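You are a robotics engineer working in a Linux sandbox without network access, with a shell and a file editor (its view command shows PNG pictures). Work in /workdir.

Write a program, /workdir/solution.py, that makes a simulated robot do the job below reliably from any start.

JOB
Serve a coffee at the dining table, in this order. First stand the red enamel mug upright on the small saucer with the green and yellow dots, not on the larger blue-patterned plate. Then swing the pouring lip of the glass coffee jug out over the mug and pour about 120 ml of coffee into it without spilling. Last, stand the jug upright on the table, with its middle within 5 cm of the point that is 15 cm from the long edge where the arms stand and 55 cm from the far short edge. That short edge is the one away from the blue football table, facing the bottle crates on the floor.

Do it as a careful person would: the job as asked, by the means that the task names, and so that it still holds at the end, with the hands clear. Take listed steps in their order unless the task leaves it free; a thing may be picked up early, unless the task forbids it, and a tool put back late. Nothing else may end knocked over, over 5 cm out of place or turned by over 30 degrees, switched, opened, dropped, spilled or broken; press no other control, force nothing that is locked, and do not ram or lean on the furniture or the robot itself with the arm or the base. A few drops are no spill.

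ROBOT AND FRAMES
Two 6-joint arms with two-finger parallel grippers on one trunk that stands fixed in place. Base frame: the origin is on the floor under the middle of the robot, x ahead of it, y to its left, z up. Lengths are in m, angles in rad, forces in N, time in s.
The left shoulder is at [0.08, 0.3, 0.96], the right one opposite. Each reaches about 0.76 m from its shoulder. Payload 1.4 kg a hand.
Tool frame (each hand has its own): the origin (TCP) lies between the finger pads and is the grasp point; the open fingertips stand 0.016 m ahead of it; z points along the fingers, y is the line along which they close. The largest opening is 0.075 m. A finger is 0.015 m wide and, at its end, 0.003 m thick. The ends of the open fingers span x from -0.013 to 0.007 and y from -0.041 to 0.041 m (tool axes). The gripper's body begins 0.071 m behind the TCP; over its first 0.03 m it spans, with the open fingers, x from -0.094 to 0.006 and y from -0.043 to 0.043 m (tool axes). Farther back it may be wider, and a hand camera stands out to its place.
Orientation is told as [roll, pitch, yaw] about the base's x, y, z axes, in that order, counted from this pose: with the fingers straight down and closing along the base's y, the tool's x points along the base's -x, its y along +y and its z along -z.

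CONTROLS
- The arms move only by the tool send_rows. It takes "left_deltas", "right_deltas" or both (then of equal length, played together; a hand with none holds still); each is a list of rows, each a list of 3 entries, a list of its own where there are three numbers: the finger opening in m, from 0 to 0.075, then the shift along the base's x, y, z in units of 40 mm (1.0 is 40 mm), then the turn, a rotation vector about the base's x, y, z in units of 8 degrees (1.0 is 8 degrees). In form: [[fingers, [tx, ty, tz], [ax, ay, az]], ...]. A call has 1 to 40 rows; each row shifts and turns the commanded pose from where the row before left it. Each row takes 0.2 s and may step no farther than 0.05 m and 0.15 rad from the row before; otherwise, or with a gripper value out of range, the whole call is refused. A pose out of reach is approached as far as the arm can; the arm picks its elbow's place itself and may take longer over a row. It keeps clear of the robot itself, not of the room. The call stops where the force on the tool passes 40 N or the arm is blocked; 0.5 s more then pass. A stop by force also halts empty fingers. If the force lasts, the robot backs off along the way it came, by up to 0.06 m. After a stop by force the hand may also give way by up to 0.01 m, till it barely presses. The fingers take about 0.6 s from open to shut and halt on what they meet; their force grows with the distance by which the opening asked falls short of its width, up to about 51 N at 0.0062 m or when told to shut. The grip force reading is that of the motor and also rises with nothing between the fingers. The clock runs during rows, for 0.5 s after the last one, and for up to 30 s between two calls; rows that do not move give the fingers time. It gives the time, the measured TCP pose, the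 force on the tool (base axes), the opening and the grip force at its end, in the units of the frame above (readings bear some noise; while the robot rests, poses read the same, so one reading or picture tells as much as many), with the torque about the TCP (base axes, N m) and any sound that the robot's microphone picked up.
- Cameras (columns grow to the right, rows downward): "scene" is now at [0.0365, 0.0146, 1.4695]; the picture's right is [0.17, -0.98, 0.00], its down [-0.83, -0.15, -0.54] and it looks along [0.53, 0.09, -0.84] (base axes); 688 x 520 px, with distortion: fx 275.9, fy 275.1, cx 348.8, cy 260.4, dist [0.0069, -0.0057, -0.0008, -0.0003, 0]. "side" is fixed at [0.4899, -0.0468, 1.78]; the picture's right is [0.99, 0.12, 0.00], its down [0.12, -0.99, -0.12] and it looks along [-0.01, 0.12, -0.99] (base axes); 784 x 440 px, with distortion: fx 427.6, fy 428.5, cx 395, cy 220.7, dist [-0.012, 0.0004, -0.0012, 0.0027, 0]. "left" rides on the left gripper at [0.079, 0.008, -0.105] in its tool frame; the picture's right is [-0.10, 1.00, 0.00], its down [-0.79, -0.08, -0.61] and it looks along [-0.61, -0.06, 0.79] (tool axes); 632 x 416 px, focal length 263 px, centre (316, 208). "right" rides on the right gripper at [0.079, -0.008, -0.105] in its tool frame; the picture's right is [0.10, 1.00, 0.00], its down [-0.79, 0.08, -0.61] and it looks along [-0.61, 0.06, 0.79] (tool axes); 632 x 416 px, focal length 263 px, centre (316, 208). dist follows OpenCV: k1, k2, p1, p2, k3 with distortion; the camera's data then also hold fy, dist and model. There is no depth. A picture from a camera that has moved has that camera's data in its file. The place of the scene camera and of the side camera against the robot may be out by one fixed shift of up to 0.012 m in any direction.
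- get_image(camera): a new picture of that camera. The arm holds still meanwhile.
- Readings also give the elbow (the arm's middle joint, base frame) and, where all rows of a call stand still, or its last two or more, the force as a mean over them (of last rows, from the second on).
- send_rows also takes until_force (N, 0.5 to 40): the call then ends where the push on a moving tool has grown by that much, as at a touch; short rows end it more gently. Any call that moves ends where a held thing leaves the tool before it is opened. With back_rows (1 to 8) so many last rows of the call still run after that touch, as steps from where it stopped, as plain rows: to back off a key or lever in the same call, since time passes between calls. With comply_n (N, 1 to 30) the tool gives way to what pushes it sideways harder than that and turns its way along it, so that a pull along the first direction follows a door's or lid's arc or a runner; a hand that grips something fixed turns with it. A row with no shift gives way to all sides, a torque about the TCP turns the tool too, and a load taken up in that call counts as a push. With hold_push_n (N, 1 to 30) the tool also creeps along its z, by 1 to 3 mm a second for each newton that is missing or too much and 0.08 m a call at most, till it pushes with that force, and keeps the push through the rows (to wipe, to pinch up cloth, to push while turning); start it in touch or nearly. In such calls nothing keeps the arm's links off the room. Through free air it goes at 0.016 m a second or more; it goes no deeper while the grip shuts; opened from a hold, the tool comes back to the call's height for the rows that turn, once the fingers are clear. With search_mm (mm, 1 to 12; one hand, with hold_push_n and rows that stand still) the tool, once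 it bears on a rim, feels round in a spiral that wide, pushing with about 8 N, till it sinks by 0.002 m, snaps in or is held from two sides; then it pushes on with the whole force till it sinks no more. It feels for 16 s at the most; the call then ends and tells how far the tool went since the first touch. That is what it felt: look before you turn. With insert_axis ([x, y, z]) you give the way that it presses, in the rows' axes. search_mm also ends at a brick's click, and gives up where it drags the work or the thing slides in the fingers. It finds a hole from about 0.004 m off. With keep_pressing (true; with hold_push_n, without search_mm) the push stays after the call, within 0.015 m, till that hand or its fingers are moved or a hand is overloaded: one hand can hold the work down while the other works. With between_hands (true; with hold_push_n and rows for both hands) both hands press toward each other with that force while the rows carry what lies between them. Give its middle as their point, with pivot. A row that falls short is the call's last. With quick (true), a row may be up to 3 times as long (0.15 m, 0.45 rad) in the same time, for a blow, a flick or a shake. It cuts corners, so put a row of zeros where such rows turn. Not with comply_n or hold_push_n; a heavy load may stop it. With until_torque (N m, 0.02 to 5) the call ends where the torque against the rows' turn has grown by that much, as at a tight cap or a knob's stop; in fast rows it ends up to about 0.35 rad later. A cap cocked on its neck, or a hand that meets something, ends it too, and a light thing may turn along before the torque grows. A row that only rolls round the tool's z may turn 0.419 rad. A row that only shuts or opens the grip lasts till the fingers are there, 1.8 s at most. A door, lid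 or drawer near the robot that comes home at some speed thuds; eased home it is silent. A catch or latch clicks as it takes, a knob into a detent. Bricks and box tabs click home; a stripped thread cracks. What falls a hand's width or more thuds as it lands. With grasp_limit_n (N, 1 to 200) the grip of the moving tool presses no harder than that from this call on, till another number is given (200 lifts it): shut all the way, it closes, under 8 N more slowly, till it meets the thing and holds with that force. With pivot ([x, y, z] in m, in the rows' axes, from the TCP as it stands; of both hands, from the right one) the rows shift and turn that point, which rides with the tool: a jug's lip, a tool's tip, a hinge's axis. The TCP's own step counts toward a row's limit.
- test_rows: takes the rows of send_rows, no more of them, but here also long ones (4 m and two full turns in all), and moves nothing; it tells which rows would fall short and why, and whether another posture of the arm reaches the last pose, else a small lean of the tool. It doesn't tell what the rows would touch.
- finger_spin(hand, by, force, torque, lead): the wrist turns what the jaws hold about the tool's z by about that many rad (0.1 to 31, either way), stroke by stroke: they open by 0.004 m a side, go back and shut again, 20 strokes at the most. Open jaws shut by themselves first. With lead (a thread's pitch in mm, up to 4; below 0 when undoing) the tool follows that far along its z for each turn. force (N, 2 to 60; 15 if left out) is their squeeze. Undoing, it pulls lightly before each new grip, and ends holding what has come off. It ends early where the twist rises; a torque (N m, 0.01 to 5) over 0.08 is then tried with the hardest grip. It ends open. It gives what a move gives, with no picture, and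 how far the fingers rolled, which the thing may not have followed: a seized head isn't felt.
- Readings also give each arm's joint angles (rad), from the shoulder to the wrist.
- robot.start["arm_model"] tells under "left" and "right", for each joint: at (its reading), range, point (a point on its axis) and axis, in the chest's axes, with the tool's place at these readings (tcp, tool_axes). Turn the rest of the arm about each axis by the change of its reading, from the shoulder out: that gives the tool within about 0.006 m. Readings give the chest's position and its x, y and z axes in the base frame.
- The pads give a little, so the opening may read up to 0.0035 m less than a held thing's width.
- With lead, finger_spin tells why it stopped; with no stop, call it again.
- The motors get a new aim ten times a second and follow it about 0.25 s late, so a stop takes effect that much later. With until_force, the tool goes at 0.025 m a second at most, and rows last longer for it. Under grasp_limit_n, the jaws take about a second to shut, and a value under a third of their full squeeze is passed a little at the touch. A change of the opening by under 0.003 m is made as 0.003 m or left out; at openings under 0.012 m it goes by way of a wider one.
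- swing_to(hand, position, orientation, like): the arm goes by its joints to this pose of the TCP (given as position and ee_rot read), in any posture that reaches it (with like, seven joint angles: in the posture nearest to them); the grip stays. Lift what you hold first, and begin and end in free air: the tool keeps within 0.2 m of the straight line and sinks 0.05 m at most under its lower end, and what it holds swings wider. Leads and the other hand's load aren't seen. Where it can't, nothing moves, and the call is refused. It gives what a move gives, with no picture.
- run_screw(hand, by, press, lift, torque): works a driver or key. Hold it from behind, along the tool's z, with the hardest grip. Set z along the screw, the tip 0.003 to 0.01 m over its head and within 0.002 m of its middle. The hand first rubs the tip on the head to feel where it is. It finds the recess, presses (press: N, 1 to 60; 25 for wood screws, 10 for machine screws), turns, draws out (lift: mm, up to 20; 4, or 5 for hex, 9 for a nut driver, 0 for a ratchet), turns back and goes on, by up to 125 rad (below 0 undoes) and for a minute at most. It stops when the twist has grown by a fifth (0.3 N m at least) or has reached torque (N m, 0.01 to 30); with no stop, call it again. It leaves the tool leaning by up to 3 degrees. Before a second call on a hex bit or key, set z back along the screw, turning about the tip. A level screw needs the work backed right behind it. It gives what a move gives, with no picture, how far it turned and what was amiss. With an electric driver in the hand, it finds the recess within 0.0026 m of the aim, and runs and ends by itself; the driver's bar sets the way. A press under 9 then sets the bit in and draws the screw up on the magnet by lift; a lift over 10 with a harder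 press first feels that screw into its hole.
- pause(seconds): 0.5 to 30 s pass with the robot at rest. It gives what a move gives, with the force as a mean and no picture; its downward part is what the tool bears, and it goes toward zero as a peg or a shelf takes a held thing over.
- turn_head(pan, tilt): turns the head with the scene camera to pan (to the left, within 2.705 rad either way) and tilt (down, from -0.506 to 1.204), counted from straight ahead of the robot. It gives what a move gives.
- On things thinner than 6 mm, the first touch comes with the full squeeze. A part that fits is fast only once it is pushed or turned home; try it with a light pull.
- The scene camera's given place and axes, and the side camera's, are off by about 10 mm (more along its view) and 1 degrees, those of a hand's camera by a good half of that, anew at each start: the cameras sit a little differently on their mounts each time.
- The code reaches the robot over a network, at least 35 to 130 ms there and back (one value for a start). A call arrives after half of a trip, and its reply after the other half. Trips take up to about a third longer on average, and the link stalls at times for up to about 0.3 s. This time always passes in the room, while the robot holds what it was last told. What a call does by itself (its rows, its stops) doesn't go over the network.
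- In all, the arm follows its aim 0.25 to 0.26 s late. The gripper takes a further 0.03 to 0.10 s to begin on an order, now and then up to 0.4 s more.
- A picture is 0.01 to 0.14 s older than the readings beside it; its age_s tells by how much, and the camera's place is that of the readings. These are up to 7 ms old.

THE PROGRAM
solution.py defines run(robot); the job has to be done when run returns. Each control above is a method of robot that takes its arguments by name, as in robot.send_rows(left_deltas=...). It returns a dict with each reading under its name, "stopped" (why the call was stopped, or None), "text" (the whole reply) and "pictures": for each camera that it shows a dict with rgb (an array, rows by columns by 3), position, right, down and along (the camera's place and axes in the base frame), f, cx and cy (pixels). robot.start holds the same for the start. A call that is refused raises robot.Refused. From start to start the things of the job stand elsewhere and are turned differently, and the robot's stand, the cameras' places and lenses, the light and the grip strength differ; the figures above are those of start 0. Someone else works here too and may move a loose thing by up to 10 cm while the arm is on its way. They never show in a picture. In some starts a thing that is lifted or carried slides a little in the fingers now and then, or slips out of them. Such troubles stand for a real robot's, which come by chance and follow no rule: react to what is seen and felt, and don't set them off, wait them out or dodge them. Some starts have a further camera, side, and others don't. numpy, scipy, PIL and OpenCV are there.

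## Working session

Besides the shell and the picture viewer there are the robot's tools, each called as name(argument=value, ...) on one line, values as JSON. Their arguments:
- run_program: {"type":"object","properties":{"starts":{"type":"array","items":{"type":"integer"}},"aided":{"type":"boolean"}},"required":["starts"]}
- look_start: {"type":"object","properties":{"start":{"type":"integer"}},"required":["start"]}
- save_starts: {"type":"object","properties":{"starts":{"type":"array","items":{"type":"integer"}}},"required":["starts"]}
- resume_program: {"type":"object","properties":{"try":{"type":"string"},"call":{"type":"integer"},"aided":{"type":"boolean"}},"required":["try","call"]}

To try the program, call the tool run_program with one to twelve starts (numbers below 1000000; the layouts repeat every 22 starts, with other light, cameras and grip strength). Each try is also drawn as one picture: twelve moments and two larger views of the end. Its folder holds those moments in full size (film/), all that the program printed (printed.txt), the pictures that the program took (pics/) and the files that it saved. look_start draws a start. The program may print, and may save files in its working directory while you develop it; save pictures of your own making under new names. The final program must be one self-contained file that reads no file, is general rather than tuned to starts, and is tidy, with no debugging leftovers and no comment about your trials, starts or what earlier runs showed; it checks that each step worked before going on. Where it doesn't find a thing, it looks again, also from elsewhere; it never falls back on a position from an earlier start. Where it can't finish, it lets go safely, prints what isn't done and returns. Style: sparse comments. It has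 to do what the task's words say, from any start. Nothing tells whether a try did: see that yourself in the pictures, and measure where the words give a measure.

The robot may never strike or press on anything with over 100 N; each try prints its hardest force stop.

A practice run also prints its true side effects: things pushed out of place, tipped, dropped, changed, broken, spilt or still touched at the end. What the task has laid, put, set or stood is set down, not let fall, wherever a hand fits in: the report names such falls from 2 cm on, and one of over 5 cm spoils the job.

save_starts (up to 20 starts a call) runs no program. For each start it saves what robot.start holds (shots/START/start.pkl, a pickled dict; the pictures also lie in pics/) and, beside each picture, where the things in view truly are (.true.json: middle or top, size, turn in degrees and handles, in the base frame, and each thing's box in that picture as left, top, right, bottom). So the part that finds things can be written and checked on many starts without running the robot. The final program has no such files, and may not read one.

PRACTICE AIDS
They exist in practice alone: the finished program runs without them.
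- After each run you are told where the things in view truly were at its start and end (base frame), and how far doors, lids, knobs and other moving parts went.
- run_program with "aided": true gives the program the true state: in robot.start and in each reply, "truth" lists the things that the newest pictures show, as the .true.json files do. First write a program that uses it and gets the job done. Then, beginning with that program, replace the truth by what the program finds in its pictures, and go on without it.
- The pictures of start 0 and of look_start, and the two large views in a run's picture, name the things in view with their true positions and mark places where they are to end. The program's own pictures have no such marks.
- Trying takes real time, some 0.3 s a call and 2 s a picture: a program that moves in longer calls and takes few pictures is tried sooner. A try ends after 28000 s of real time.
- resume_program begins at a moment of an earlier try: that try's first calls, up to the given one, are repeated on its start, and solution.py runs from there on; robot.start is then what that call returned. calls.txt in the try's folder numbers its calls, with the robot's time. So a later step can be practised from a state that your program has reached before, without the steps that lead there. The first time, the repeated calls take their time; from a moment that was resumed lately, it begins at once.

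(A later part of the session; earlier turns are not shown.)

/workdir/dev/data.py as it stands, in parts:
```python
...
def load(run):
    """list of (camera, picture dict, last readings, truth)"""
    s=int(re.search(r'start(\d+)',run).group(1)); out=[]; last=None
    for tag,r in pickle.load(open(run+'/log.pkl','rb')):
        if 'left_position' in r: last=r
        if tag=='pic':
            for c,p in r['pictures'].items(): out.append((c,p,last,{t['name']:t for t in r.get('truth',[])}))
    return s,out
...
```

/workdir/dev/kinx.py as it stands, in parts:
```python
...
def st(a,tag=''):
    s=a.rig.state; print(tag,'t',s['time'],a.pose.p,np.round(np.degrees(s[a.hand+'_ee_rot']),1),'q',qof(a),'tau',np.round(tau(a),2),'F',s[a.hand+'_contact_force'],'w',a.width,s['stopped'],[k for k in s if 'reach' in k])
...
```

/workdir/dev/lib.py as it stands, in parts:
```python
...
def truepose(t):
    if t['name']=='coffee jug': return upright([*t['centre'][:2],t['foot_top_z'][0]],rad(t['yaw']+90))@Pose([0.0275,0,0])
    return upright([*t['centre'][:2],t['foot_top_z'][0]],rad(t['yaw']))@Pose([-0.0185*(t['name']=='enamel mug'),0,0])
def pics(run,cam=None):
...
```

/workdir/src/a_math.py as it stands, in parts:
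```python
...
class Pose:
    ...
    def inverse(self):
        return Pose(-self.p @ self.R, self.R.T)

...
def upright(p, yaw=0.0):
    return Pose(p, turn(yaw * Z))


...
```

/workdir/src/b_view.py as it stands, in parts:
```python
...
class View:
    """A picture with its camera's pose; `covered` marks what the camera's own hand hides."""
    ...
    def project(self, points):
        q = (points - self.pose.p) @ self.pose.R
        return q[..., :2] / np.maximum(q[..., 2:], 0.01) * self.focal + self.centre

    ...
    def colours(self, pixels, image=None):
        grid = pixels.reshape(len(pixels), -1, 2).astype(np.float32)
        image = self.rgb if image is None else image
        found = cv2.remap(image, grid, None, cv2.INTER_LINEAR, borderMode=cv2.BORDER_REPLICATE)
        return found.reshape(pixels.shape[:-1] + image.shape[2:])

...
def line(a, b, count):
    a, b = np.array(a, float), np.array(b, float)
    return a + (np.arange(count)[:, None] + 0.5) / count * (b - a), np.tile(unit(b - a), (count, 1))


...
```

```bash
cd /workdir && cat dev/t_scene.py dev/lib.py dev/feas7.py dev/kinx.py; python3 -c "
import json
L=json.load(open('dev/layouts.json'))
print(type(L))
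for k,v in (L.items() if isinstance(L,dict) else enumerate(L)):
    print(k,str(v)[:400])
" | head -30
```

```text
exec(open('dev/lib.py').read())
for r in sorted(glob.glob('runs/006_*'))+['runs/005_start0']:
    P=pics(r); T=P[-1][3]; t=T['dining table']; TT=upright(t['top'],rad(t['yaw']))
    for c,p,st,_ in P[:int(sys.argv[1])]:
        v=View(p); t0=time.time(); f=find_table(v,upright([0.85,-0.1,TABLE_Z])); dt=time.time()-t0; out=''
        for th,n in zip(the_things(),('enamel mug','painted saucer','coffee jug')):
            C=candidates(v,f.pose,th); tr=truepose(T[n])
            if not C: out+=' | none'; continue
            g=best_of([fit_near(v,th.body,c.pose,12,[.01,.01,.002,.01,.01,.01]) for c in C if c.quality>.7*C[0].quality]); h=with_handle(v,th,g.pose)
            e=1000*(f.pose.inverse(g.pose.p)-TT.inverse(tr.p))[:2]
            out+=' | %s q%.2f rel%4.0f%4.0f abs%3.0f'%('/'.join('%.2f'%c.quality for c in C[:2]).ljust(9),g.quality,*e,1000*norm((g.pose.p-tr.p)[:2]))+(' y%4.0f'%np.degrees(wrap(h.yaw-tr.yaw)) if th.handle else '')
        print(r[14:].rjust(2),'%.1fs q%.2f yaw%5.1f'%(dt,f.quality,np.degrees(f.pose.yaw)-t['yaw']),out)
import sys,time,pickle,json,glob; sys.path.insert(0,'dev')
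exec(open('src/a_math.py').read()+open('src/b_view.py').read()+open('src/c_things.py').read())
np.set_printoptions(precision=4,suppress=True,linewidth=200)
_s=open('dev/shape.py').read(); exec(_s[_s.index('def mug(m)'):_s.index('def bundle')])
JM=[0.0502,0.0863,0.1013,0.0072,0.0945,0.1019,0.025,0.0457,0.003,0.0559,0.0511,0.1011,0.0071]
MM=[0.0022,0.0397,0.0368,0.0376,0.002,0.0783,0.0394]
def mount_of(s,h): return fit_mount(h,[pickle.load(open(f'shots/{s}/start.pkl','rb'))['pictures'][h]]).pose
def truepose(t):
    if t['name']=='coffee jug': return upright([*t['centre'][:2],t['foot_top_z'][0]],rad(t['yaw']+90))@Pose([0.0275,0,0])
    return upright([*t['centre'][:2],t['foot_top_z'][0]],rad(t['yaw']))@Pose([-0.0185*(t['name']=='enamel mug'),0,0])
def pics(run,cam=None):
    st={};T={};out=[]
    for n,d in pickle.load(open(run+'/log.pkl','rb')):
        for t in d.get('truth') or []: T[t['name']]=t
        if n=='pic':
            c=d['args']['camera'] if 'args' in d else list(d['pictures'])[0]
            if cam in (None,c): out.append((c,d['pictures'][c],dict(st),dict(T)))
        else: st.update(d)
    return out
def hview(h,p,st,mount):
    v=View(p); v.hand=v.pose@camera_mount(h).inverse; v.pose=v.hand@mount
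    for b in hand_solids(st[h+'_width']): v.cover(v.hand(b))
    return v
def overlay(v,items,k=2):
    im=cv2.resize(np.ascontiguousarray(v.rgb.clip(0,255).astype('u1')[:,:,::-1]),None,fx=k,fy=k,interpolation=cv2.INTER_CUBIC)
    for px,col in items:
        for q in px: cv2.circle(im,tuple(np.rint(((np.clip(q,-999,2000)+.5)*k-.5)*16).astype(int)),20,col,-1,cv2.LINE_AA,4)
    return np.ascontiguousarray(im[::-1,::-1])
exec(open('dev/feas4.py').read().split("def gripC")[0])
def gripX(dip,psi,x=-0.081,deep=0.005): return Pose([x,0,0.0945],turn(dip*X)@pointing(-pi/2,0,-pi/2)@turn(-psi*Y))@Pose(deep*Z)
def hh(th): return np.interp(th,[25,40,48,55,65,75],[0.09,0.07,0.061,0.054,0.045,0.04])
AZ=rad(np.arange(-20,160,5.)); THD=np.array([25,45,60,75]); TH=rad(THD)
RJ=np.array([[turn(a*Z)@turn(t*Y) for t in TH] for a in AZ]); R0=np.array([turn(a*Z) for a in AZ])
KS=sorted(LAY,key=lambda k:LAY[k]['painted saucer']['centre'][1])
def pourtab(G,S):
    lip=np.r_[S,0.848]+(hh(THD)+0.015)[None,:,None]*Z+0.01*level(AZ)[:,None]; Jp=lip-RJ@[0.046,0,0.105]
    s,d,q=vjudge(Jp+RJ@G.p,RJ@G.R,Jp+RJ@[0.008,0,0.04],8.3); return s.min(1),d[:,:2].max(1)
def stand(G,P,W=8.3):
    out=[]
    for g,dz,w in ((G,0.01,W),(G@Pose(-0.05*Z),0.01,0),(G,0.05,W)):
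        Jp=np.r_[P,0.76]+0*R0[:,0]+dz*Z; out.append(vjudge(Jp+R0@g.p,R0@g.R,Jp+0.04*Z,w))
    return np.min([o[0] for o in out],0),out[2][1]
def win(ok):
    a=np.degrees(AZ[ok]); return f'{a.min():.0f}..{a.max():.0f}' if ok.any() else '-'
if __name__=='__main__':
  for k in ('19','2','3','13','0','7','12','1','11','9','4'):
    l=LAY[k]; S=np.array(l['painted saucer']['centre'][:2]); T=l['dining table']; g=upright(T['top'],rad(T['yaw']))([-0.27,-0.17,0])[:2]
    t=l['coffee jug']; J=np.array(t['centre'][:2])+0.0275*level(rad(t['yaw']+90))[:2]
    for hand,m in (('R',np.array([1,1])),('L',np.array([1,-1]))):
        if hand=='L' and S[1]<0.05: continue
        row=[]
        for dip,psi in ((0,27),(0,40),(8,27),(8,40),(17,27),(17,40)):
            G=gripX(rad(dip),rad(psi)); s,d=pourtab(G,S*m); ok=s>0.08
            row.append(f'{dip}/{psi}: '+win(ok&(d<.072))+'(%.0f)'%(1000*np.where(ok,d,.999).min())+' p'+win(stand(G,J*m)[0]>.08)+' g'+win(stand(G,g*m)[0]>.08))
        print('%2s'%k,hand,' | '.join(row))

def fkq(hand,q):
    A=turn(q[0]*Z); p=np.array([0.06,-0.3,0.96])+A@[0.02,0,0]
    A=A@turn(q[1]*Y); p=p+A@[0,0,0.264]
    A=A@turn(q[2]*Y); p=p+A@[-0.06,0,0.245]
    A=A@turn(q[3]*Y); p=p+A@[0,0,0.074]
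    A=A@turn((q[4]-pi/2)*X)@turn(q[5]*Z); p=p+A@[0.044,0,0.1663]
    return Pose(p,A)
def qof(a): q=a.rig.state[a.hand+'_joint angles']; return np.array(q[:2]+q[3:])
def jac(q,pt):
    P=fkq('right',q); loc=P.inverse(pt); J=[]
    for i in range(6):
        P2=fkq('right',q+1e-6*np.eye(6)[i]); J.append(np.r_[P2(loc)-pt,turn_vector(P2.R@P.R.T)]/1e-6)
    return np.array(J)
def tau(a):
    s=a.rig.state; return -jac(qof(a),a.pose.p)@np.r_[s[a.hand+'_contact_force'],s[a.hand+'_ft_torque']]
def st(a,tag=''):
    s=a.rig.state; print(tag,'t',s['time'],a.pose.p,np.round(np.degrees(s[a.hand+'_ee_rot']),1),'q',qof(a),'tau',np.round(tau(a),2),'F',s[a.hand+'_contact_force'],'w',a.width,s['stopped'],[k for k in s if 'reach' in k])
KQ=np.array([80,80,80,12,12,12.])
def ikq(pose):
    p,R=pose.p,pose.R
    wrist = p - R @ [0.044, 0, 0.1663] - [0.06, -0.3, 0.96]
    swing = heading(wrist)
    out, across = level(swing), level(swing + pi / 2)
    pitch = np.arctan2(R[:, 2] @ out, R[2, 2]) % (2 * pi)
    bend = -np.arcsin(np.clip(R[:, 2] @ across, -1, 1))
    hinge = cos(pitch) * out - sin(pitch) * Z
    roll = np.arctan2(-R[:, 1] @ hinge, R[:, 0] @ hinge)
    r, h = wrist @ out - 0.02 - 0.074 * sin(pitch), wrist[2] - 0.074 * cos(pitch)
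    upper, fore, span = 0.264, 0.2522, np.hypot(r, h)
    elbow = np.arccos(np.clip((span ** 2 - upper ** 2 - fore ** 2) / (2 * upper * fore), -1, 1))
    lift = np.arctan2(r, h) - np.arctan2(fore * sin(elbow), upper + fore * cos(elbow))
    return np.array([swing, lift, elbow + 0.24, pitch - lift - elbow - 0.24, bend + pi / 2, roll])
<class 'dict'>
0 {'enamel mug': {'name': 'enamel mug', 'centre': [0.479, 0.267, 0.799], 'size': [0.115, 0.078, 0.078], 'yaw': -42.0, 'tilt': 0, 'foot_top_z': [0.76, 0.838], 'box': [257, 148, 359, 269]}, 'painted saucer': {'name': 'painted saucer', 'centre': [0.509, 0.034, 0.772], 'size': [0.16, 0.152, 0.024], 'yaw': -30.0, 'tilt': 0, 'foot_top_z': [0.76, 0.784], 'box': [29, 180, 181, 280]}, 'coffee jug': {'name': 
1 {'enamel mug': {'name': 'enamel mug', 'centre': [0.534, 0.272, 0.799], 'size': [0.115, 0.078, 0.078], 'yaw': 64.0, 'tilt': 0, 'foot_top_z': [0.76, 0.838], 'box': [246, 203, 350, 305]}, 'painted saucer': {'name': 'painted saucer', 'centre': [0.551, 0.085, 0.772], 'size': [0.16, 0.152, 0.024], 'yaw': -96.0, 'tilt': 0, 'foot_top_z': [0.76, 0.784], 'box': [89, 219, 191, 293]}, 'coffee jug': {'name': '
2 {'enamel mug': {'name': 'enamel mug', 'centre': [0.516, 0.253, 0.799], 'size': [0.115, 0.078, 0.078], 'yaw': -177.0, 'tilt': 0, 'foot_top_z': [0.76, 0.838], 'box': [249, 210, 328, 327]}, 'painted saucer': {'name': 'painted saucer', 'centre': [0.576, -0.089, 0.772], 'size': [0.16, 0.152, 0.024], 'yaw': -133.0, 'tilt': 0, 'foot_top_z': [0.76, 0.784], 'box': [0, 262, 96, 338]}, 'coffee jug': {'name':
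3 {'enamel mug': {'name': 'enamel mug', 'centre': [0.653, 0.267, 0.799], 'size': [0.115, 0.078, 0.078], 'yaw': 140.0, 'tilt': 0, 'foot_top_z': [0.76, 0.838], 'box': [263, 273, 330, 338]}, 'painted saucer': {'name': 'painted saucer', 'centre': [0.543, -0.04, 0.772], 'size': [0.16, 0.152, 0.024], 'yaw': 166.0, 'tilt': 0, 'foot_top_z': [0.76, 0.784], 'box': [0, 198, 124, 287]}, 'coffee jug': {'name': '
4 {'enamel mug': {'name': 'enamel mug', 'centre': [0.631, 0.414, 0.799], 'size': [0.115, 0.078, 0.078], 'yaw': -62.0, 'tilt': 0, 'foot_top_z': [0.76, 0.838], 'box': [249, 334, 276, 368]}, 'painted saucer': {'name': 'painted saucer', 'centre': [0.533, 0.186, 0.772], 'size': [0.16, 0.152, 0.024], 'yaw': -159.0, 'tilt': 0, 'foot_top_z': [0.76, 0.784], 'box': [14, 306, 135, 366]}, 'coffee jug': {'name':
5 {'enamel mug': {'name': 'enamel mug', 'centre': [0.539, 0.303, 0.799], 'size': [0.115, 0.078, 0.078], 'yaw': -49.0, 'tilt': 0, 'foot_top_z': [0.76, 0.838], 'box': [88, 279, 171, 365]}, 'painted saucer': {'name': 'painted saucer', 'centre': [0.556, 0.112, 0.772], 'size': [0.16, 0.152, 0.024], 'yaw': -117.0, 'tilt': 0, 'foot_top_z': [0.76, 0.784], 'box': [0, 302, 83, 360]}, 'coffee jug': {'name': 'c
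6 {'enamel mug': {'name': 'enamel mug', 'centre': [0.62, 0.31, 0.799], 'size': [0.115, 0.078, 0.078], 'yaw': 22.0, 'tilt': 0, 'foot_top_z': [0.76, 0.838], 'box': [294, 248, 368, 340]}, 'painted saucer': {'name': 'painted saucer', 'centre': [0.525, 0.087, 0.772], 'size': [0.16, 0.152, 0.024], 'yaw': 150.0, 'tilt': 0, 'foot_top_z': [0.76, 0.784], 'box': [38, 203, 185, 297]}, 'coffee jug': {'name': 'co
7 {'enamel mug': {'name': 'enamel mug', 'centre': [0.528, 0.284, 0.799], 'size': [0.115, 0.078, 0.078], 'yaw': -92.0, 'tilt': 0, 'foot_top_z': [0.76, 0.838], 'box': [259, 207, 379, 318]}, 'painted saucer': {'name': 'painted saucer', 'centre': [0.553, 0.043, 0.772], 'size': [0.16, 0.152, 0.024], 'yaw': -14.0, 'tilt': 0, 'foot_top_z': [0.76, 0.784], 'box': [36, 227, 179, 315]}, 'coffee jug': {'name': 
8 {'enamel mug': {'name': 'enamel mug', 'centre': [0.587, 0.212, 0.799], 'size': [0.115, 0.078, 0.078], 'yaw': -11.0, 'tilt': 0, 'foot_top_z': [0.76, 0.838], 'box': [232, 233, 274, 335]}, 'painted saucer': {'name': 'painted saucer', 'centre': [0.563, -0.061, 0.772], 'size': [0.16, 0.152, 0.024], 'yaw': -148.0, 'tilt': 0, 'foot_top_z': [0.76, 0.784], 'box': [0, 230, 82, 313]}, 'coffee jug': {'name': 
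9 {'enamel mug': {'name': 'enamel mug', 'centre': [0.576, 0.41, 0.799], 'size': [0.115, 0.078, 0.078], 'yaw': 51.0, 'tilt': 0, 'foot_top_z': [0.76, 0.838], 'box': [251, 323, 260, 353]}, 'painted saucer': {'name': 'painted saucer', 'centre': [0.564, 0.112, 0.772], 'size': [0.16, 0.152, 0.024], 'yaw': 138.0, 'tilt': 0, 'foot_top_z': [0.76, 0.784], 'box': [0, 291, 107, 343]}, 'coffee jug': {'name': 'co
10 {'enamel mug': {'name': 'enamel mug', 'centre': [0.643, 0.286, 0.799], 'size': [0.115, 0.078, 0.078], 'yaw': -29.0, 'tilt': 0, 'foot_top_z': [0.76, 0.838], 'box': [289, 264, 353, 335]}, 'painted saucer': {'name': 'painted saucer', 'centre': [0.544, 0.082, 0.772], 'size': [0.16, 0.152, 0.024], 'yaw': 98.0, 'tilt': 0, 'foot_top_z': [0.76, 0.784], 'box': [68, 210, 190, 296]}, 'coffee jug': {'name': '
11 {'enamel mug': {'name': 'enamel mug', 'centre': [0.478, 0.275, 0.799], 'size': [0.115, 0.078, 0.078], 'yaw': -18.0, 'tilt': 0, 'foot_top_z': [0.76, 0.838], 'box': [251, 143, 345, 267]}, 'painted saucer': {'name': 'painted saucer', 'centre': [0.426, 0.092, 0.772], 'size': [0.16, 0.152, 0.024], 'yaw': -125.0, 'tilt': 0, 'foot_top_z': [0.76, 0.784], 'box': [0, 72, 178, 236]}, 'coffee jug': {'name': '
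12 {'enamel mug': {'name': 'enamel mug', 'centre': [0.588, 0.334, 0.799], 'size': [0.115, 0.078, 0.078], 'yaw': -110.0, 'tilt': 0, 'foot_top_z': [0.76, 0.838], 'box': [140, 328, 185, 371]}, 'painted saucer': {'name': 'painted saucer', 'centre': [0.555, 0.06, 0.772], 'size': [0.16, 0.152, 0.024], 'yaw': -23.0, 'tilt': 0, 'foot_top_z': [0.76, 0.784], 'box': [0, 269, 67, 334]}, 'coffee jug': {'name': 'c
13 {'enamel mug': {'name': 'enamel mug', 'centre': [0.509, 0.337, 0.799], 'size': [0.115, 0.078, 0.078], 'yaw': 127.0, 'tilt': 0, 'foot_top_z': [0.76, 0.838], 'box': [114, 247, 203, 340]}, 'painted saucer': {'name': 'painted saucer', 'centre': [0.53, -0.01, 0.772], 'size': [0.16, 0.152, 0.024], 'yaw': -85.0, 'tilt': 0, 'foot_top_z': [0.76, 0.784], 'box': [0, 284, 16, 326]}, 'coffee jug': {'name': 'co
14 {'enamel mug': {'name': 'enamel mug', 'centre': [0.662, 0.3, 0.799], 'size': [0.115, 0.078, 0.078], 'yaw': -28.0, 'tilt': 0, 'foot_top_z': [0.76, 0.838], 'box': [310, 275, 383, 366]}, 'painted saucer': {'name': 'painted saucer', 'centre': [0.54, 0.077, 0.772], 'size': [0.16, 0.152, 0.024], 'yaw': -91.0, 'tilt': 0, 'foot_top_z': [0.76, 0.784], 'box': [52, 208, 187, 298]}, 'coffee jug': {'name': 'co
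15 {'enamel mug': {'name': 'enamel mug', 'centre': [0.561, 0.198, 0.799], 'size': [0.115, 0.078, 0.078], 'yaw': 27.0, 'tilt': 0, 'foot_top_z': [0.76, 0.838], 'box': [246, 229, 281, 332]}, 'painted saucer': {'name': 'painted saucer', 'centre': [0.552, 0.021, 0.772], 'size': [0.16, 0.152, 0.024], 'yaw': -105.0, 'tilt': 0, 'foot_top_z': [0.76, 0.784], 'box': [27, 235, 151, 321]}, 'coffee jug': {'name': 
16 {'enamel mug': {'name': 'enamel mug', 'centre': [0.551, 0.201, 0.799], 'size': [0.115, 0.078, 0.078], 'yaw': 127.0, 'tilt': 0, 'foot_top_z': [0.76, 0.838], 'box': [262, 239, 286, 326]}, 'painted saucer': {'name': 'painted saucer', 'centre': [0.559, -0.03, 0.772], 'size': [0.16, 0.152, 0.024], 'yaw': 180.0, 'tilt': 0, 'foot_top_z': [0.76, 0.784], 'box': [20, 243, 156, 321]}, 'coffee jug': {'name': 
17 {'enamel mug': {'name': 'enamel mug', 'centre': [0.6, 0.158, 0.799], 'size': [0.115, 0.078, 0.078], 'yaw': -132.0, 'tilt': 0, 'foot_top_z': [0.76, 0.838], 'box': [260, 258, 272, 336]}, 'painted saucer': {'name': 'painted saucer', 'centre': [0.527, -0.032, 0.772], 'size': [0.16, 0.152, 0.024], 'yaw': -119.0, 'tilt': 0, 'foot_top_z': [0.76, 0.784], 'box': [0, 200, 132, 290]}, 'coffee jug': {'name': 
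18 {'enamel mug': {'name': 'enamel mug', 'centre': [0.639, 0.245, 0.799], 'size': [0.115, 0.078, 0.078], 'yaw': -7.0, 'tilt': 0, 'foot_top_z': [0.76, 0.838], 'box': [255, 259, 324, 353]}, 'painted saucer': {'name': 'painted saucer', 'centre': [0.532, -0.026, 0.772], 'size': [0.16, 0.152, 0.024], 'yaw': -122.0, 'tilt': 0, 'foot_top_z': [0.76, 0.784], 'box': [0, 185, 127, 286]}, 'coffee jug': {'name': 
19 {'enamel mug': {'name': 'enamel mug', 'centre': [0.585, 0.147, 0.799], 'size': [0.115, 0.078, 0.078], 'yaw': -97.0, 'tilt': 0, 'foot_top_z': [0.76, 0.838], 'box': [245, 249, 270, 337]}, 'painted saucer': {'name': 'painted saucer', 'centre': [0.459, -0.161, 0.772], 'size': [0.16, 0.152, 0.024], 'yaw': -123.0, 'tilt': 0, 'foot_top_z': [0.76, 0.784], 'box': [0, 231, 17, 277]}, 'coffee jug': {'name': 
20 {'enamel mug': {'name': 'enamel mug', 'centre': [0.522, -0.006, 0.799], 'size': [0.115, 0.078, 0.078], 'yaw': -1.0, 'tilt': 0, 'foot_top_z': [0.76, 0.838], 'box': [5, 231, 134, 329]}, 'painted saucer': {'name': 'painted saucer', 'centre': [0.486, -0.161, 0.772], 'size': [0.16, 0.152, 0.024], 'yaw': 69.0, 'tilt': 0, 'foot_top_z': [0.76, 0.784], 'box': [0, 245, 33, 311]}, 'coffee jug': {'name': 'cof
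21 {'enamel mug': {'name': 'enamel mug', 'centre': [0.607, 0.286, 0.799], 'size': [0.115, 0.078, 0.078], 'yaw': -71.0, 'tilt': 0, 'foot_top_z': [0.76, 0.838], 'box': [276, 255, 364, 345]}, 'painted saucer': {'name': 'painted saucer', 'centre': [0.546, 0.055, 0.772], 'size': [0.16, 0.152, 0.024], 'yaw': -82.0, 'tilt': 0, 'foot_top_z': [0.76, 0.784], 'box': [59, 206, 185, 295]}, 'coffee jug': {'name': 
```

```bash
cd /workdir && python3 - <<'E'
exec(open('dev/lib.py').read())
L=json.load(open('dev/layouts.json'))
for k,l in L.items():
    T=l['dining table']; TT=upright(T['top'],rad(T['yaw']))
    m,s,j=[truepose(l[n]) for n in ('enamel mug','painted saucer','coffee jug')]
    g=TT([-0.27,-0.17,0])
    print(k.rjust(2),'T',np.round(TT.p[:2],2),T['yaw'],'mug',np.round(m.p[:2],2),round(np.degrees(m.yaw)),'sau',np.round(s.p[:2],2),'jug',np.round(j.p[:2],2),round(np.degrees(j.yaw)),'goal',np.round(g[:2],2))
l=L['1']; T=l['dining table']; TT=upright(T['top'],rad(T['yaw']))
for n,t in l.items():
    if 'centre' in t: print(n, np.round(TT.inverse(t['centre']),3), t['size'], t['yaw'])
E
```

```text
 0 T [0.81 0.18] 45.0 mug [0.47 0.28] -42 sau [0.51 0.03] jug [ 0.69 -0.15] 34 goal [ 0.74 -0.13]
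 1 T [ 0.9  -0.05] 0.0 mug [0.53 0.26] 64 sau [0.55 0.08] jug [ 0.56 -0.09] 89 goal [ 0.63 -0.22]
 2 T [ 0.85 -0.15] 0.0 mug [0.53 0.25] -177 sau [ 0.58 -0.09] jug [ 0.69 -0.27] 1 goal [ 0.58 -0.32]
 3 T [ 0.85 -0.15] 0.0 mug [0.67 0.26] 140 sau [ 0.54 -0.04] jug [ 0.51 -0.29] -61 goal [ 0.58 -0.32]
 4 T [0.85 0.  ] 0.0 mug [0.62 0.43] -62 sau [0.53 0.19] jug [ 0.66 -0.1 ] 167 goal [ 0.58 -0.17]
 5 T [ 0.9  -0.05] 0.0 mug [0.53 0.32] -49 sau [0.56 0.11] jug [ 0.6  -0.15] 145 goal [ 0.63 -0.22]
 6 T [ 0.85 -0.1 ] 0.0 mug [0.6 0.3] 22 sau [0.52 0.09] jug [ 0.54 -0.2 ] -124 goal [ 0.58 -0.27]
 7 T [ 0.9  -0.15] 0.0 mug [0.53 0.3 ] -92 sau [0.55 0.04] jug [ 0.64 -0.28] -38 goal [ 0.63 -0.32]
 8 T [ 0.9  -0.15] 0.0 mug [0.57 0.22] -11 sau [ 0.56 -0.06] jug [ 0.64 -0.37] -26 goal [ 0.63 -0.32]
 9 T [0.9  0.05] 0.0 mug [0.56 0.4 ] 51 sau [0.56 0.11] jug [ 0.65 -0.13] 136 goal [ 0.63 -0.12]
10 T [ 0.9  -0.15] 0 mug [0.63 0.29] -29 sau [0.54 0.08] jug [ 0.57 -0.2 ] 164 goal [ 0.63 -0.32]
11 T [0.74 0.18] 45.0 mug [0.46 0.28] -18 sau [0.43 0.09] jug [ 0.6  -0.19] -130 goal [ 0.67 -0.13]
12 T [ 0.85 -0.15] 0.0 mug [0.59 0.35] -110 sau [0.56 0.06] jug [ 0.72 -0.2 ] -1 goal [ 0.58 -0.32]
13 T [ 0.85 -0.2 ] 0.0 mug [0.52 0.32] 127 sau [ 0.53 -0.01] jug [ 0.51 -0.31] 120 goal [ 0.58 -0.37]
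14 T [0.9  0.05] 0.0 mug [0.65 0.31] -28 sau [0.54 0.08] jug [ 0.7  -0.14] 4 goal [ 0.63 -0.12]
15 T [ 0.9  -0.15] 0.0 mug [0.54 0.19] 27 sau [0.55 0.02] jug [ 0.64 -0.31] -15 goal [ 0.63 -0.32]
16 T [ 0.9  -0.15] 0.0 mug [0.56 0.19] 127 sau [ 0.56 -0.03] jug [ 0.59 -0.35] -88 goal [ 0.63 -0.32]
17 T [ 0.85 -0.2 ] 0.0 mug [0.61 0.17] -132 sau [ 0.53 -0.03] jug [ 0.47 -0.28] -167 goal [ 0.58 -0.37]
18 T [ 0.85 -0.2 ] 0 mug [0.62 0.25] -7 sau [ 0.53 -0.03] jug [ 0.54 -0.3 ] -9 goal [ 0.58 -0.37]
19 T [ 0.8  -0.35] 0.0 mug [0.59 0.17] -97 sau [ 0.46 -0.16] jug [ 0.57 -0.44] 87 goal [ 0.53 -0.52]
20 T [ 0.8 -0.2] 0.0 mug [ 0.5  -0.01] -1 sau [ 0.49 -0.16] jug [ 0.46 -0.47] -97 goal [ 0.53 -0.37]
21 T [ 0.9  -0.05] 0.0 mug [0.6 0.3] -71 sau [0.55 0.06] jug [ 0.61 -0.16] 62 goal [ 0.63 -0.22]
enamel mug [-0.366  0.322  0.039] [0.115, 0.078, 0.078] 64.0
painted saucer [-0.349  0.135  0.012] [0.16, 0.152, 0.024] -96.0
coffee jug [-0.342 -0.071  0.052] [0.118, 0.173, 0.105] -1.0
```

View /workdir/start0/pics/000_scene.png

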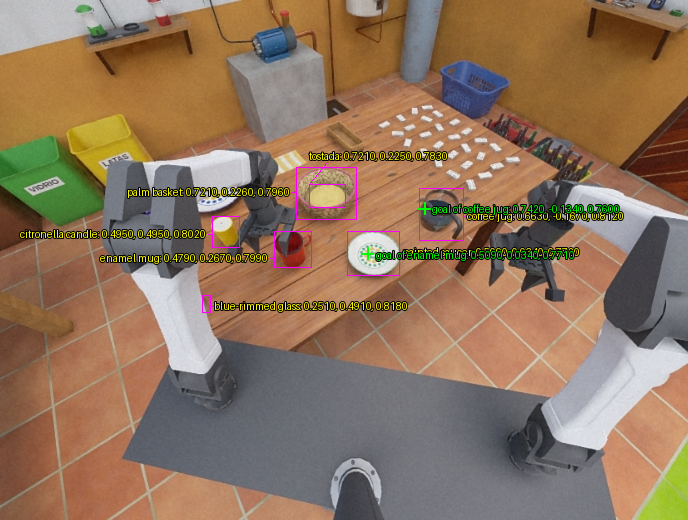

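```bash
cd /workdir && cat dev/mont.py; ls runs/006_start13/pics | head -30; python3 - <<'E'
exec(open('dev/lib.py').read())
ims=[]
for r in ('13','17','3','19'):
    P=pics('runs/006_start'+r,'scene')
    ims.append(np.hstack([p['rgb'] for c,p,st,_ in P[:3]]))
    print([st['head pan, tilt'] for c,p,st,_ in P[:4]])
im=np.vstack(ims); im=cv2.resize(im,None,fx=.7,fy=.7,interpolation=cv2.INTER_AREA)
cv2.imwrite('v/a.png',im[:,:,::-1])
E
```

```text
import cv2,glob,numpy as np,sys,os
def mont(files,out='v/a.png',cols=3,k=1.0):
    ims=[]
    for f in files:
        im=cv2.imread(f)
        if f.endswith(('left.png','right.png')): im=np.ascontiguousarray(im[::-1,::-1])
        im=cv2.resize(im,(int(632*k),int(416*k)),interpolation=cv2.INTER_AREA); cv2.putText(im,os.path.basename(f)[:-4],(4,18),0,.6,(0,255,255),2); ims.append(im)
    while len(ims)%cols: ims.append(ims[0]*0)
    cv2.imwrite(out,np.vstack([np.hstack(ims[i:i+cols]) for i in range(0,len(ims),cols)]))
if __name__=='__main__':
    f=sorted(x for x in glob.glob(sys.argv[1]) if '/000_' not in x)
    f=eval('f['+sys.argv[2]+']') if len(sys.argv)>2 else f
    cols=int(sys.argv[3]) if len(sys.argv)>3 else 4
    mont(f,cols=cols,k=min(1,1600/cols/632))
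000_left.json
000_left.png
000_right.json
000_right.png
000_scene.json
000_scene.png
000_side.json
000_side.png
007_scene.json
007_scene.png
009_scene.json
009_scene.png
011_scene.json
011_scene.png
012_left.json
012_left.png
013_right.json
013_right.png
018_left.json
018_left.png
020_left.json
020_left.png
024_right.json
024_right.png
026_right.json
026_right.png
[[-0.002, 0.848], [-0.698, 0.7], [0.698, 0.7]]
[[-0.002, 0.852], [-0.7, 0.7], [0.7, 0.7]]
[[-0.002, 0.85], [-0.702, 0.7], [0.702, 0.7]]
[[-0.002, 0.848], [-0.702, 0.698], [0.698, 0.698]]
```

View /workdir/v/a.png

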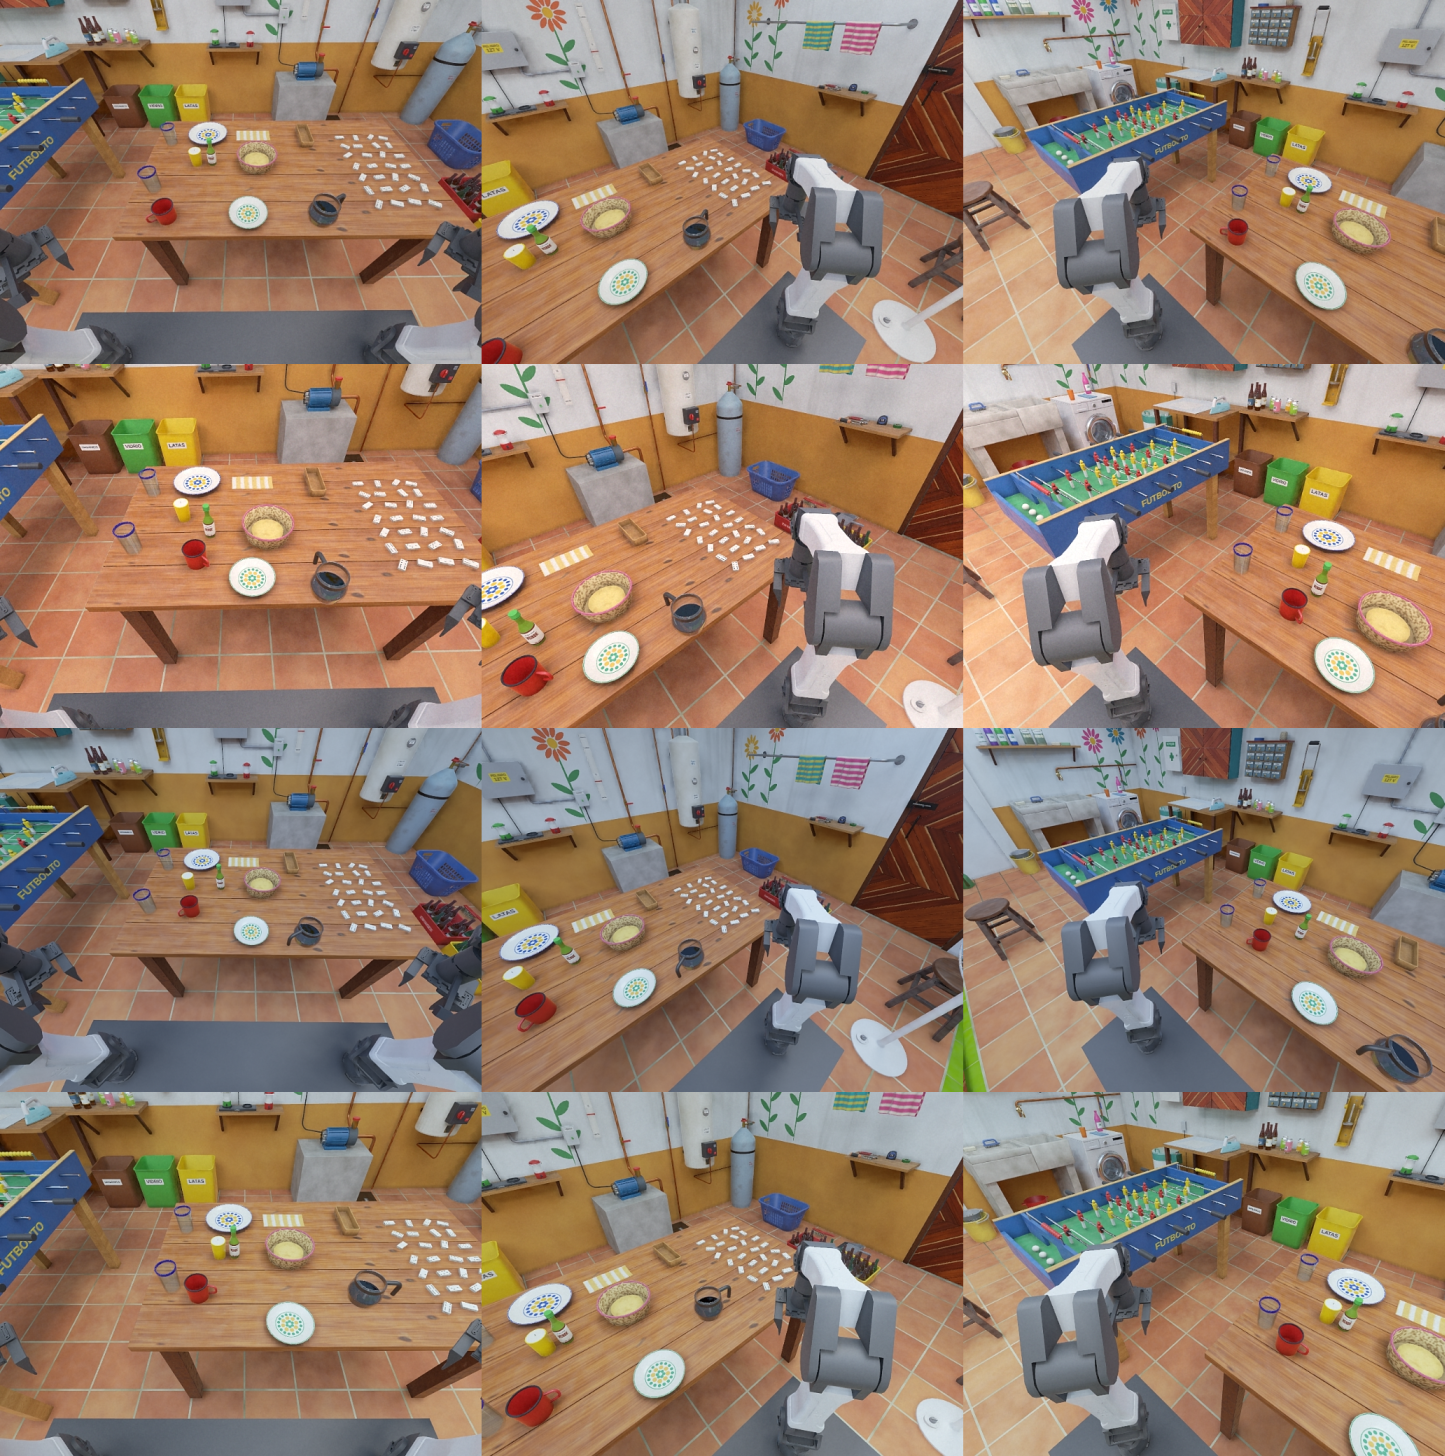

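```bash
cd /workdir && python3 - <<'E'
exec(open('dev/lib.py').read())
ims=[]
for r in ('006_start13','006_start17','006_start3','006_start19','006_start11','005_start0'):
    P=pics('runs/'+r,'scene'); T=P[-1][3]; t=T['dining table']; TT=upright(t['top'],rad(t['yaw']))
    v=View(P[0][1])
    # rectify onto vertical plane x=-0.36 in table frame
    ys,zs=np.meshgrid(np.arange(0.9,-0.9,-0.002),np.arange(0.05,-0.8,-0.004))
    pts=np.stack([0*ys-0.37,ys,zs],-1); im=v.colours(v.project(TT(pts))).astype('u1')[:,:,::-1].copy()
    for y in np.arange(-.8,.81,.1): cv2.line(im,(int((0.9-y)/.002),0),(int((0.9-y)/.002),8),(255,255,255),1)
    for y in (-.72,.72): cv2.line(im,(int((0.9-y)/.002),0),(int((0.9-y)/.002),30),(0,255,0),1)
    ims.append(im)
cv2.imwrite('v/a.png',np.vstack(ims))
E
```

```text
(no output)
```

View /workdir/v/a.png

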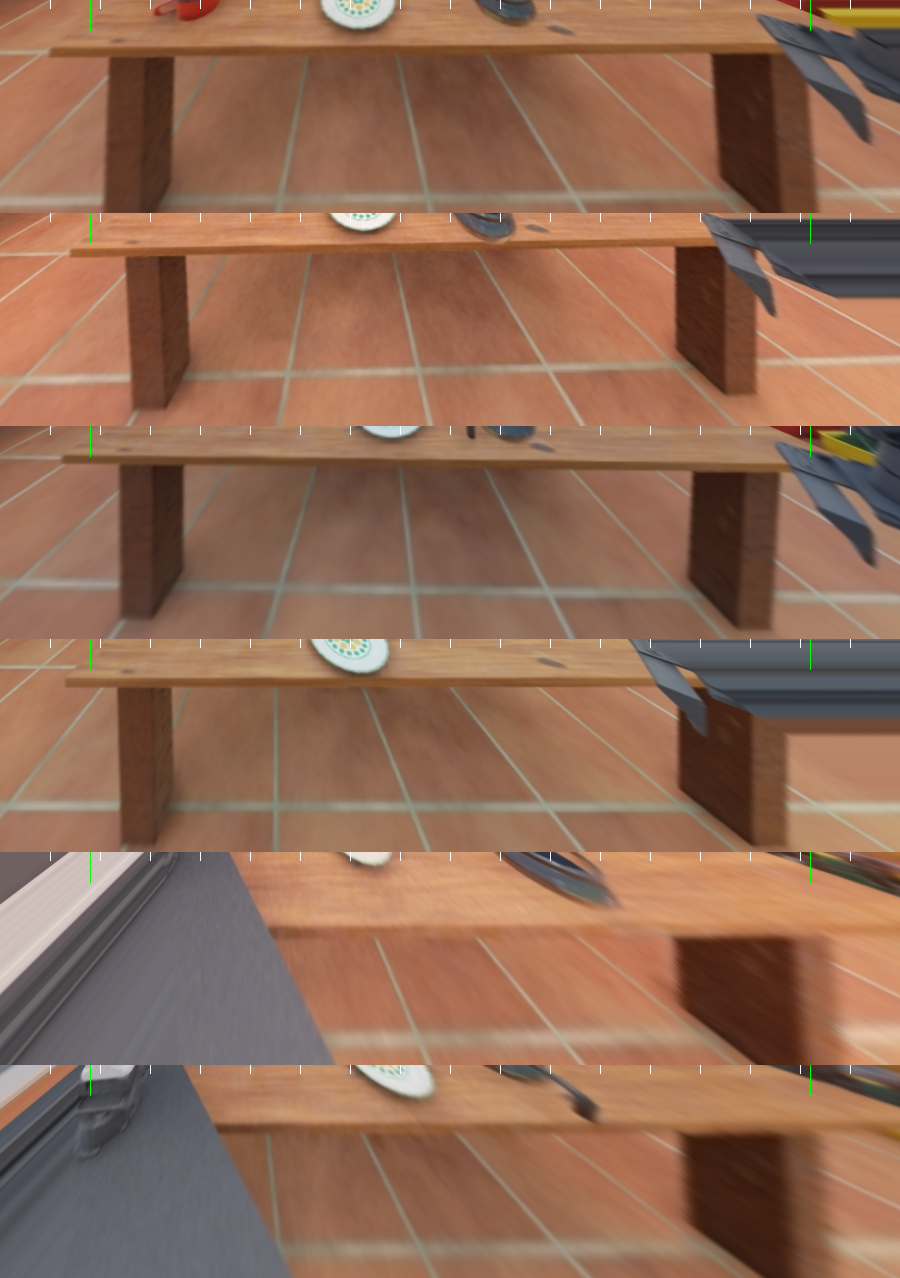

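```bash
cd /workdir && python3 - <<'E'
exec(open('dev/lib.py').read())
from collections import defaultdict
D=defaultdict(list)
for r in sorted(glob.glob('runs/006_*'))+['runs/005_start0']:
    T=pics(r)[-1][3]; t=T['dining table']; TT=upright(t['top'],rad(t['yaw']))
    for n,x in T.items():
        if 'centre' in x: D[n].append(np.r_[TT.inverse(x['centre']),x['size']])
for n,v in D.items():
    v=np.array(v)
    if abs(v[:,2].mean())<0.15 and 'domino' not in n: print(n,len(v),v[:,:3].min(0).round(2),v[:,:3].max(0).round(2),v[0,3:])
E
sed -n 1,200p dev/e6.py | cut -c1-260 | tail -32
```

```text
enamel mug 13 [-0.36  0.19  0.04] [-0.12  0.54  0.04] [0.115 0.078 0.078]
painted saucer 13 [-0.36  0.04  0.01] [-0.27  0.23  0.01] [0.16  0.152 0.024]
coffee jug 13 [-0.35 -0.25  0.05] [-0.17 -0.06  0.05] [0.118 0.173 0.105]
blue-rimmed glass 13 [-0.18  0.62  0.06] [-0.17  0.62  0.06] [0.074 0.07  0.115]
green chilli sauce bottle 12 [-0.12  0.19  0.08] [0.   0.38 0.08] [0.042 0.042 0.155]
citronella candle 12 [-0.    0.45  0.04] [0.   0.45 0.04] [0.062 0.062 0.085]
palm basket 13 [-0.12 -0.04  0.04] [0.06 0.15 0.04] [0.2   0.19  0.071]
tostada 13 [-0.12 -0.04  0.01] [0.06 0.15 0.02] [0.126 0.126 0.004]
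def main(robot):
    rig=Rig(robot); Rt=rig.right; Rt.opening=0
    for dip,x in ((30,0.72),(22,0.74),(15,0.76)):
        g=Pose([x,-0.29,0.84],pointing(0,rad(dip)))
        Rt.move(g+0.06*Z,g,speed=0.1); Rt.settle(g); print('---',dip,slack('right',g+(-0.04*Z)))
        for i in range(12):
            s=Rt.move(Rt.aim+(-0.006*Z),speed=0.03,rest=1); P=Rt.pose
            print(s,P.p,np.round(np.degrees(np.arcsin(-P.up[2])),1),'cam z',np.round((P@Rt.mount).p[2]-0.76,4),np.round((P.p-Rt.command.p)[2],3),rig.state['right_contact_force'])
            if (P.p-Rt.command.p)[2]>0.018: break
        rig.left.look() if dip<30 else (rig.left.move(gaze('left',Rt.pose.p-0.1*X,-80,15,0.35)),rig.left.look())
        Rt.move(g+0.03*Z)
```

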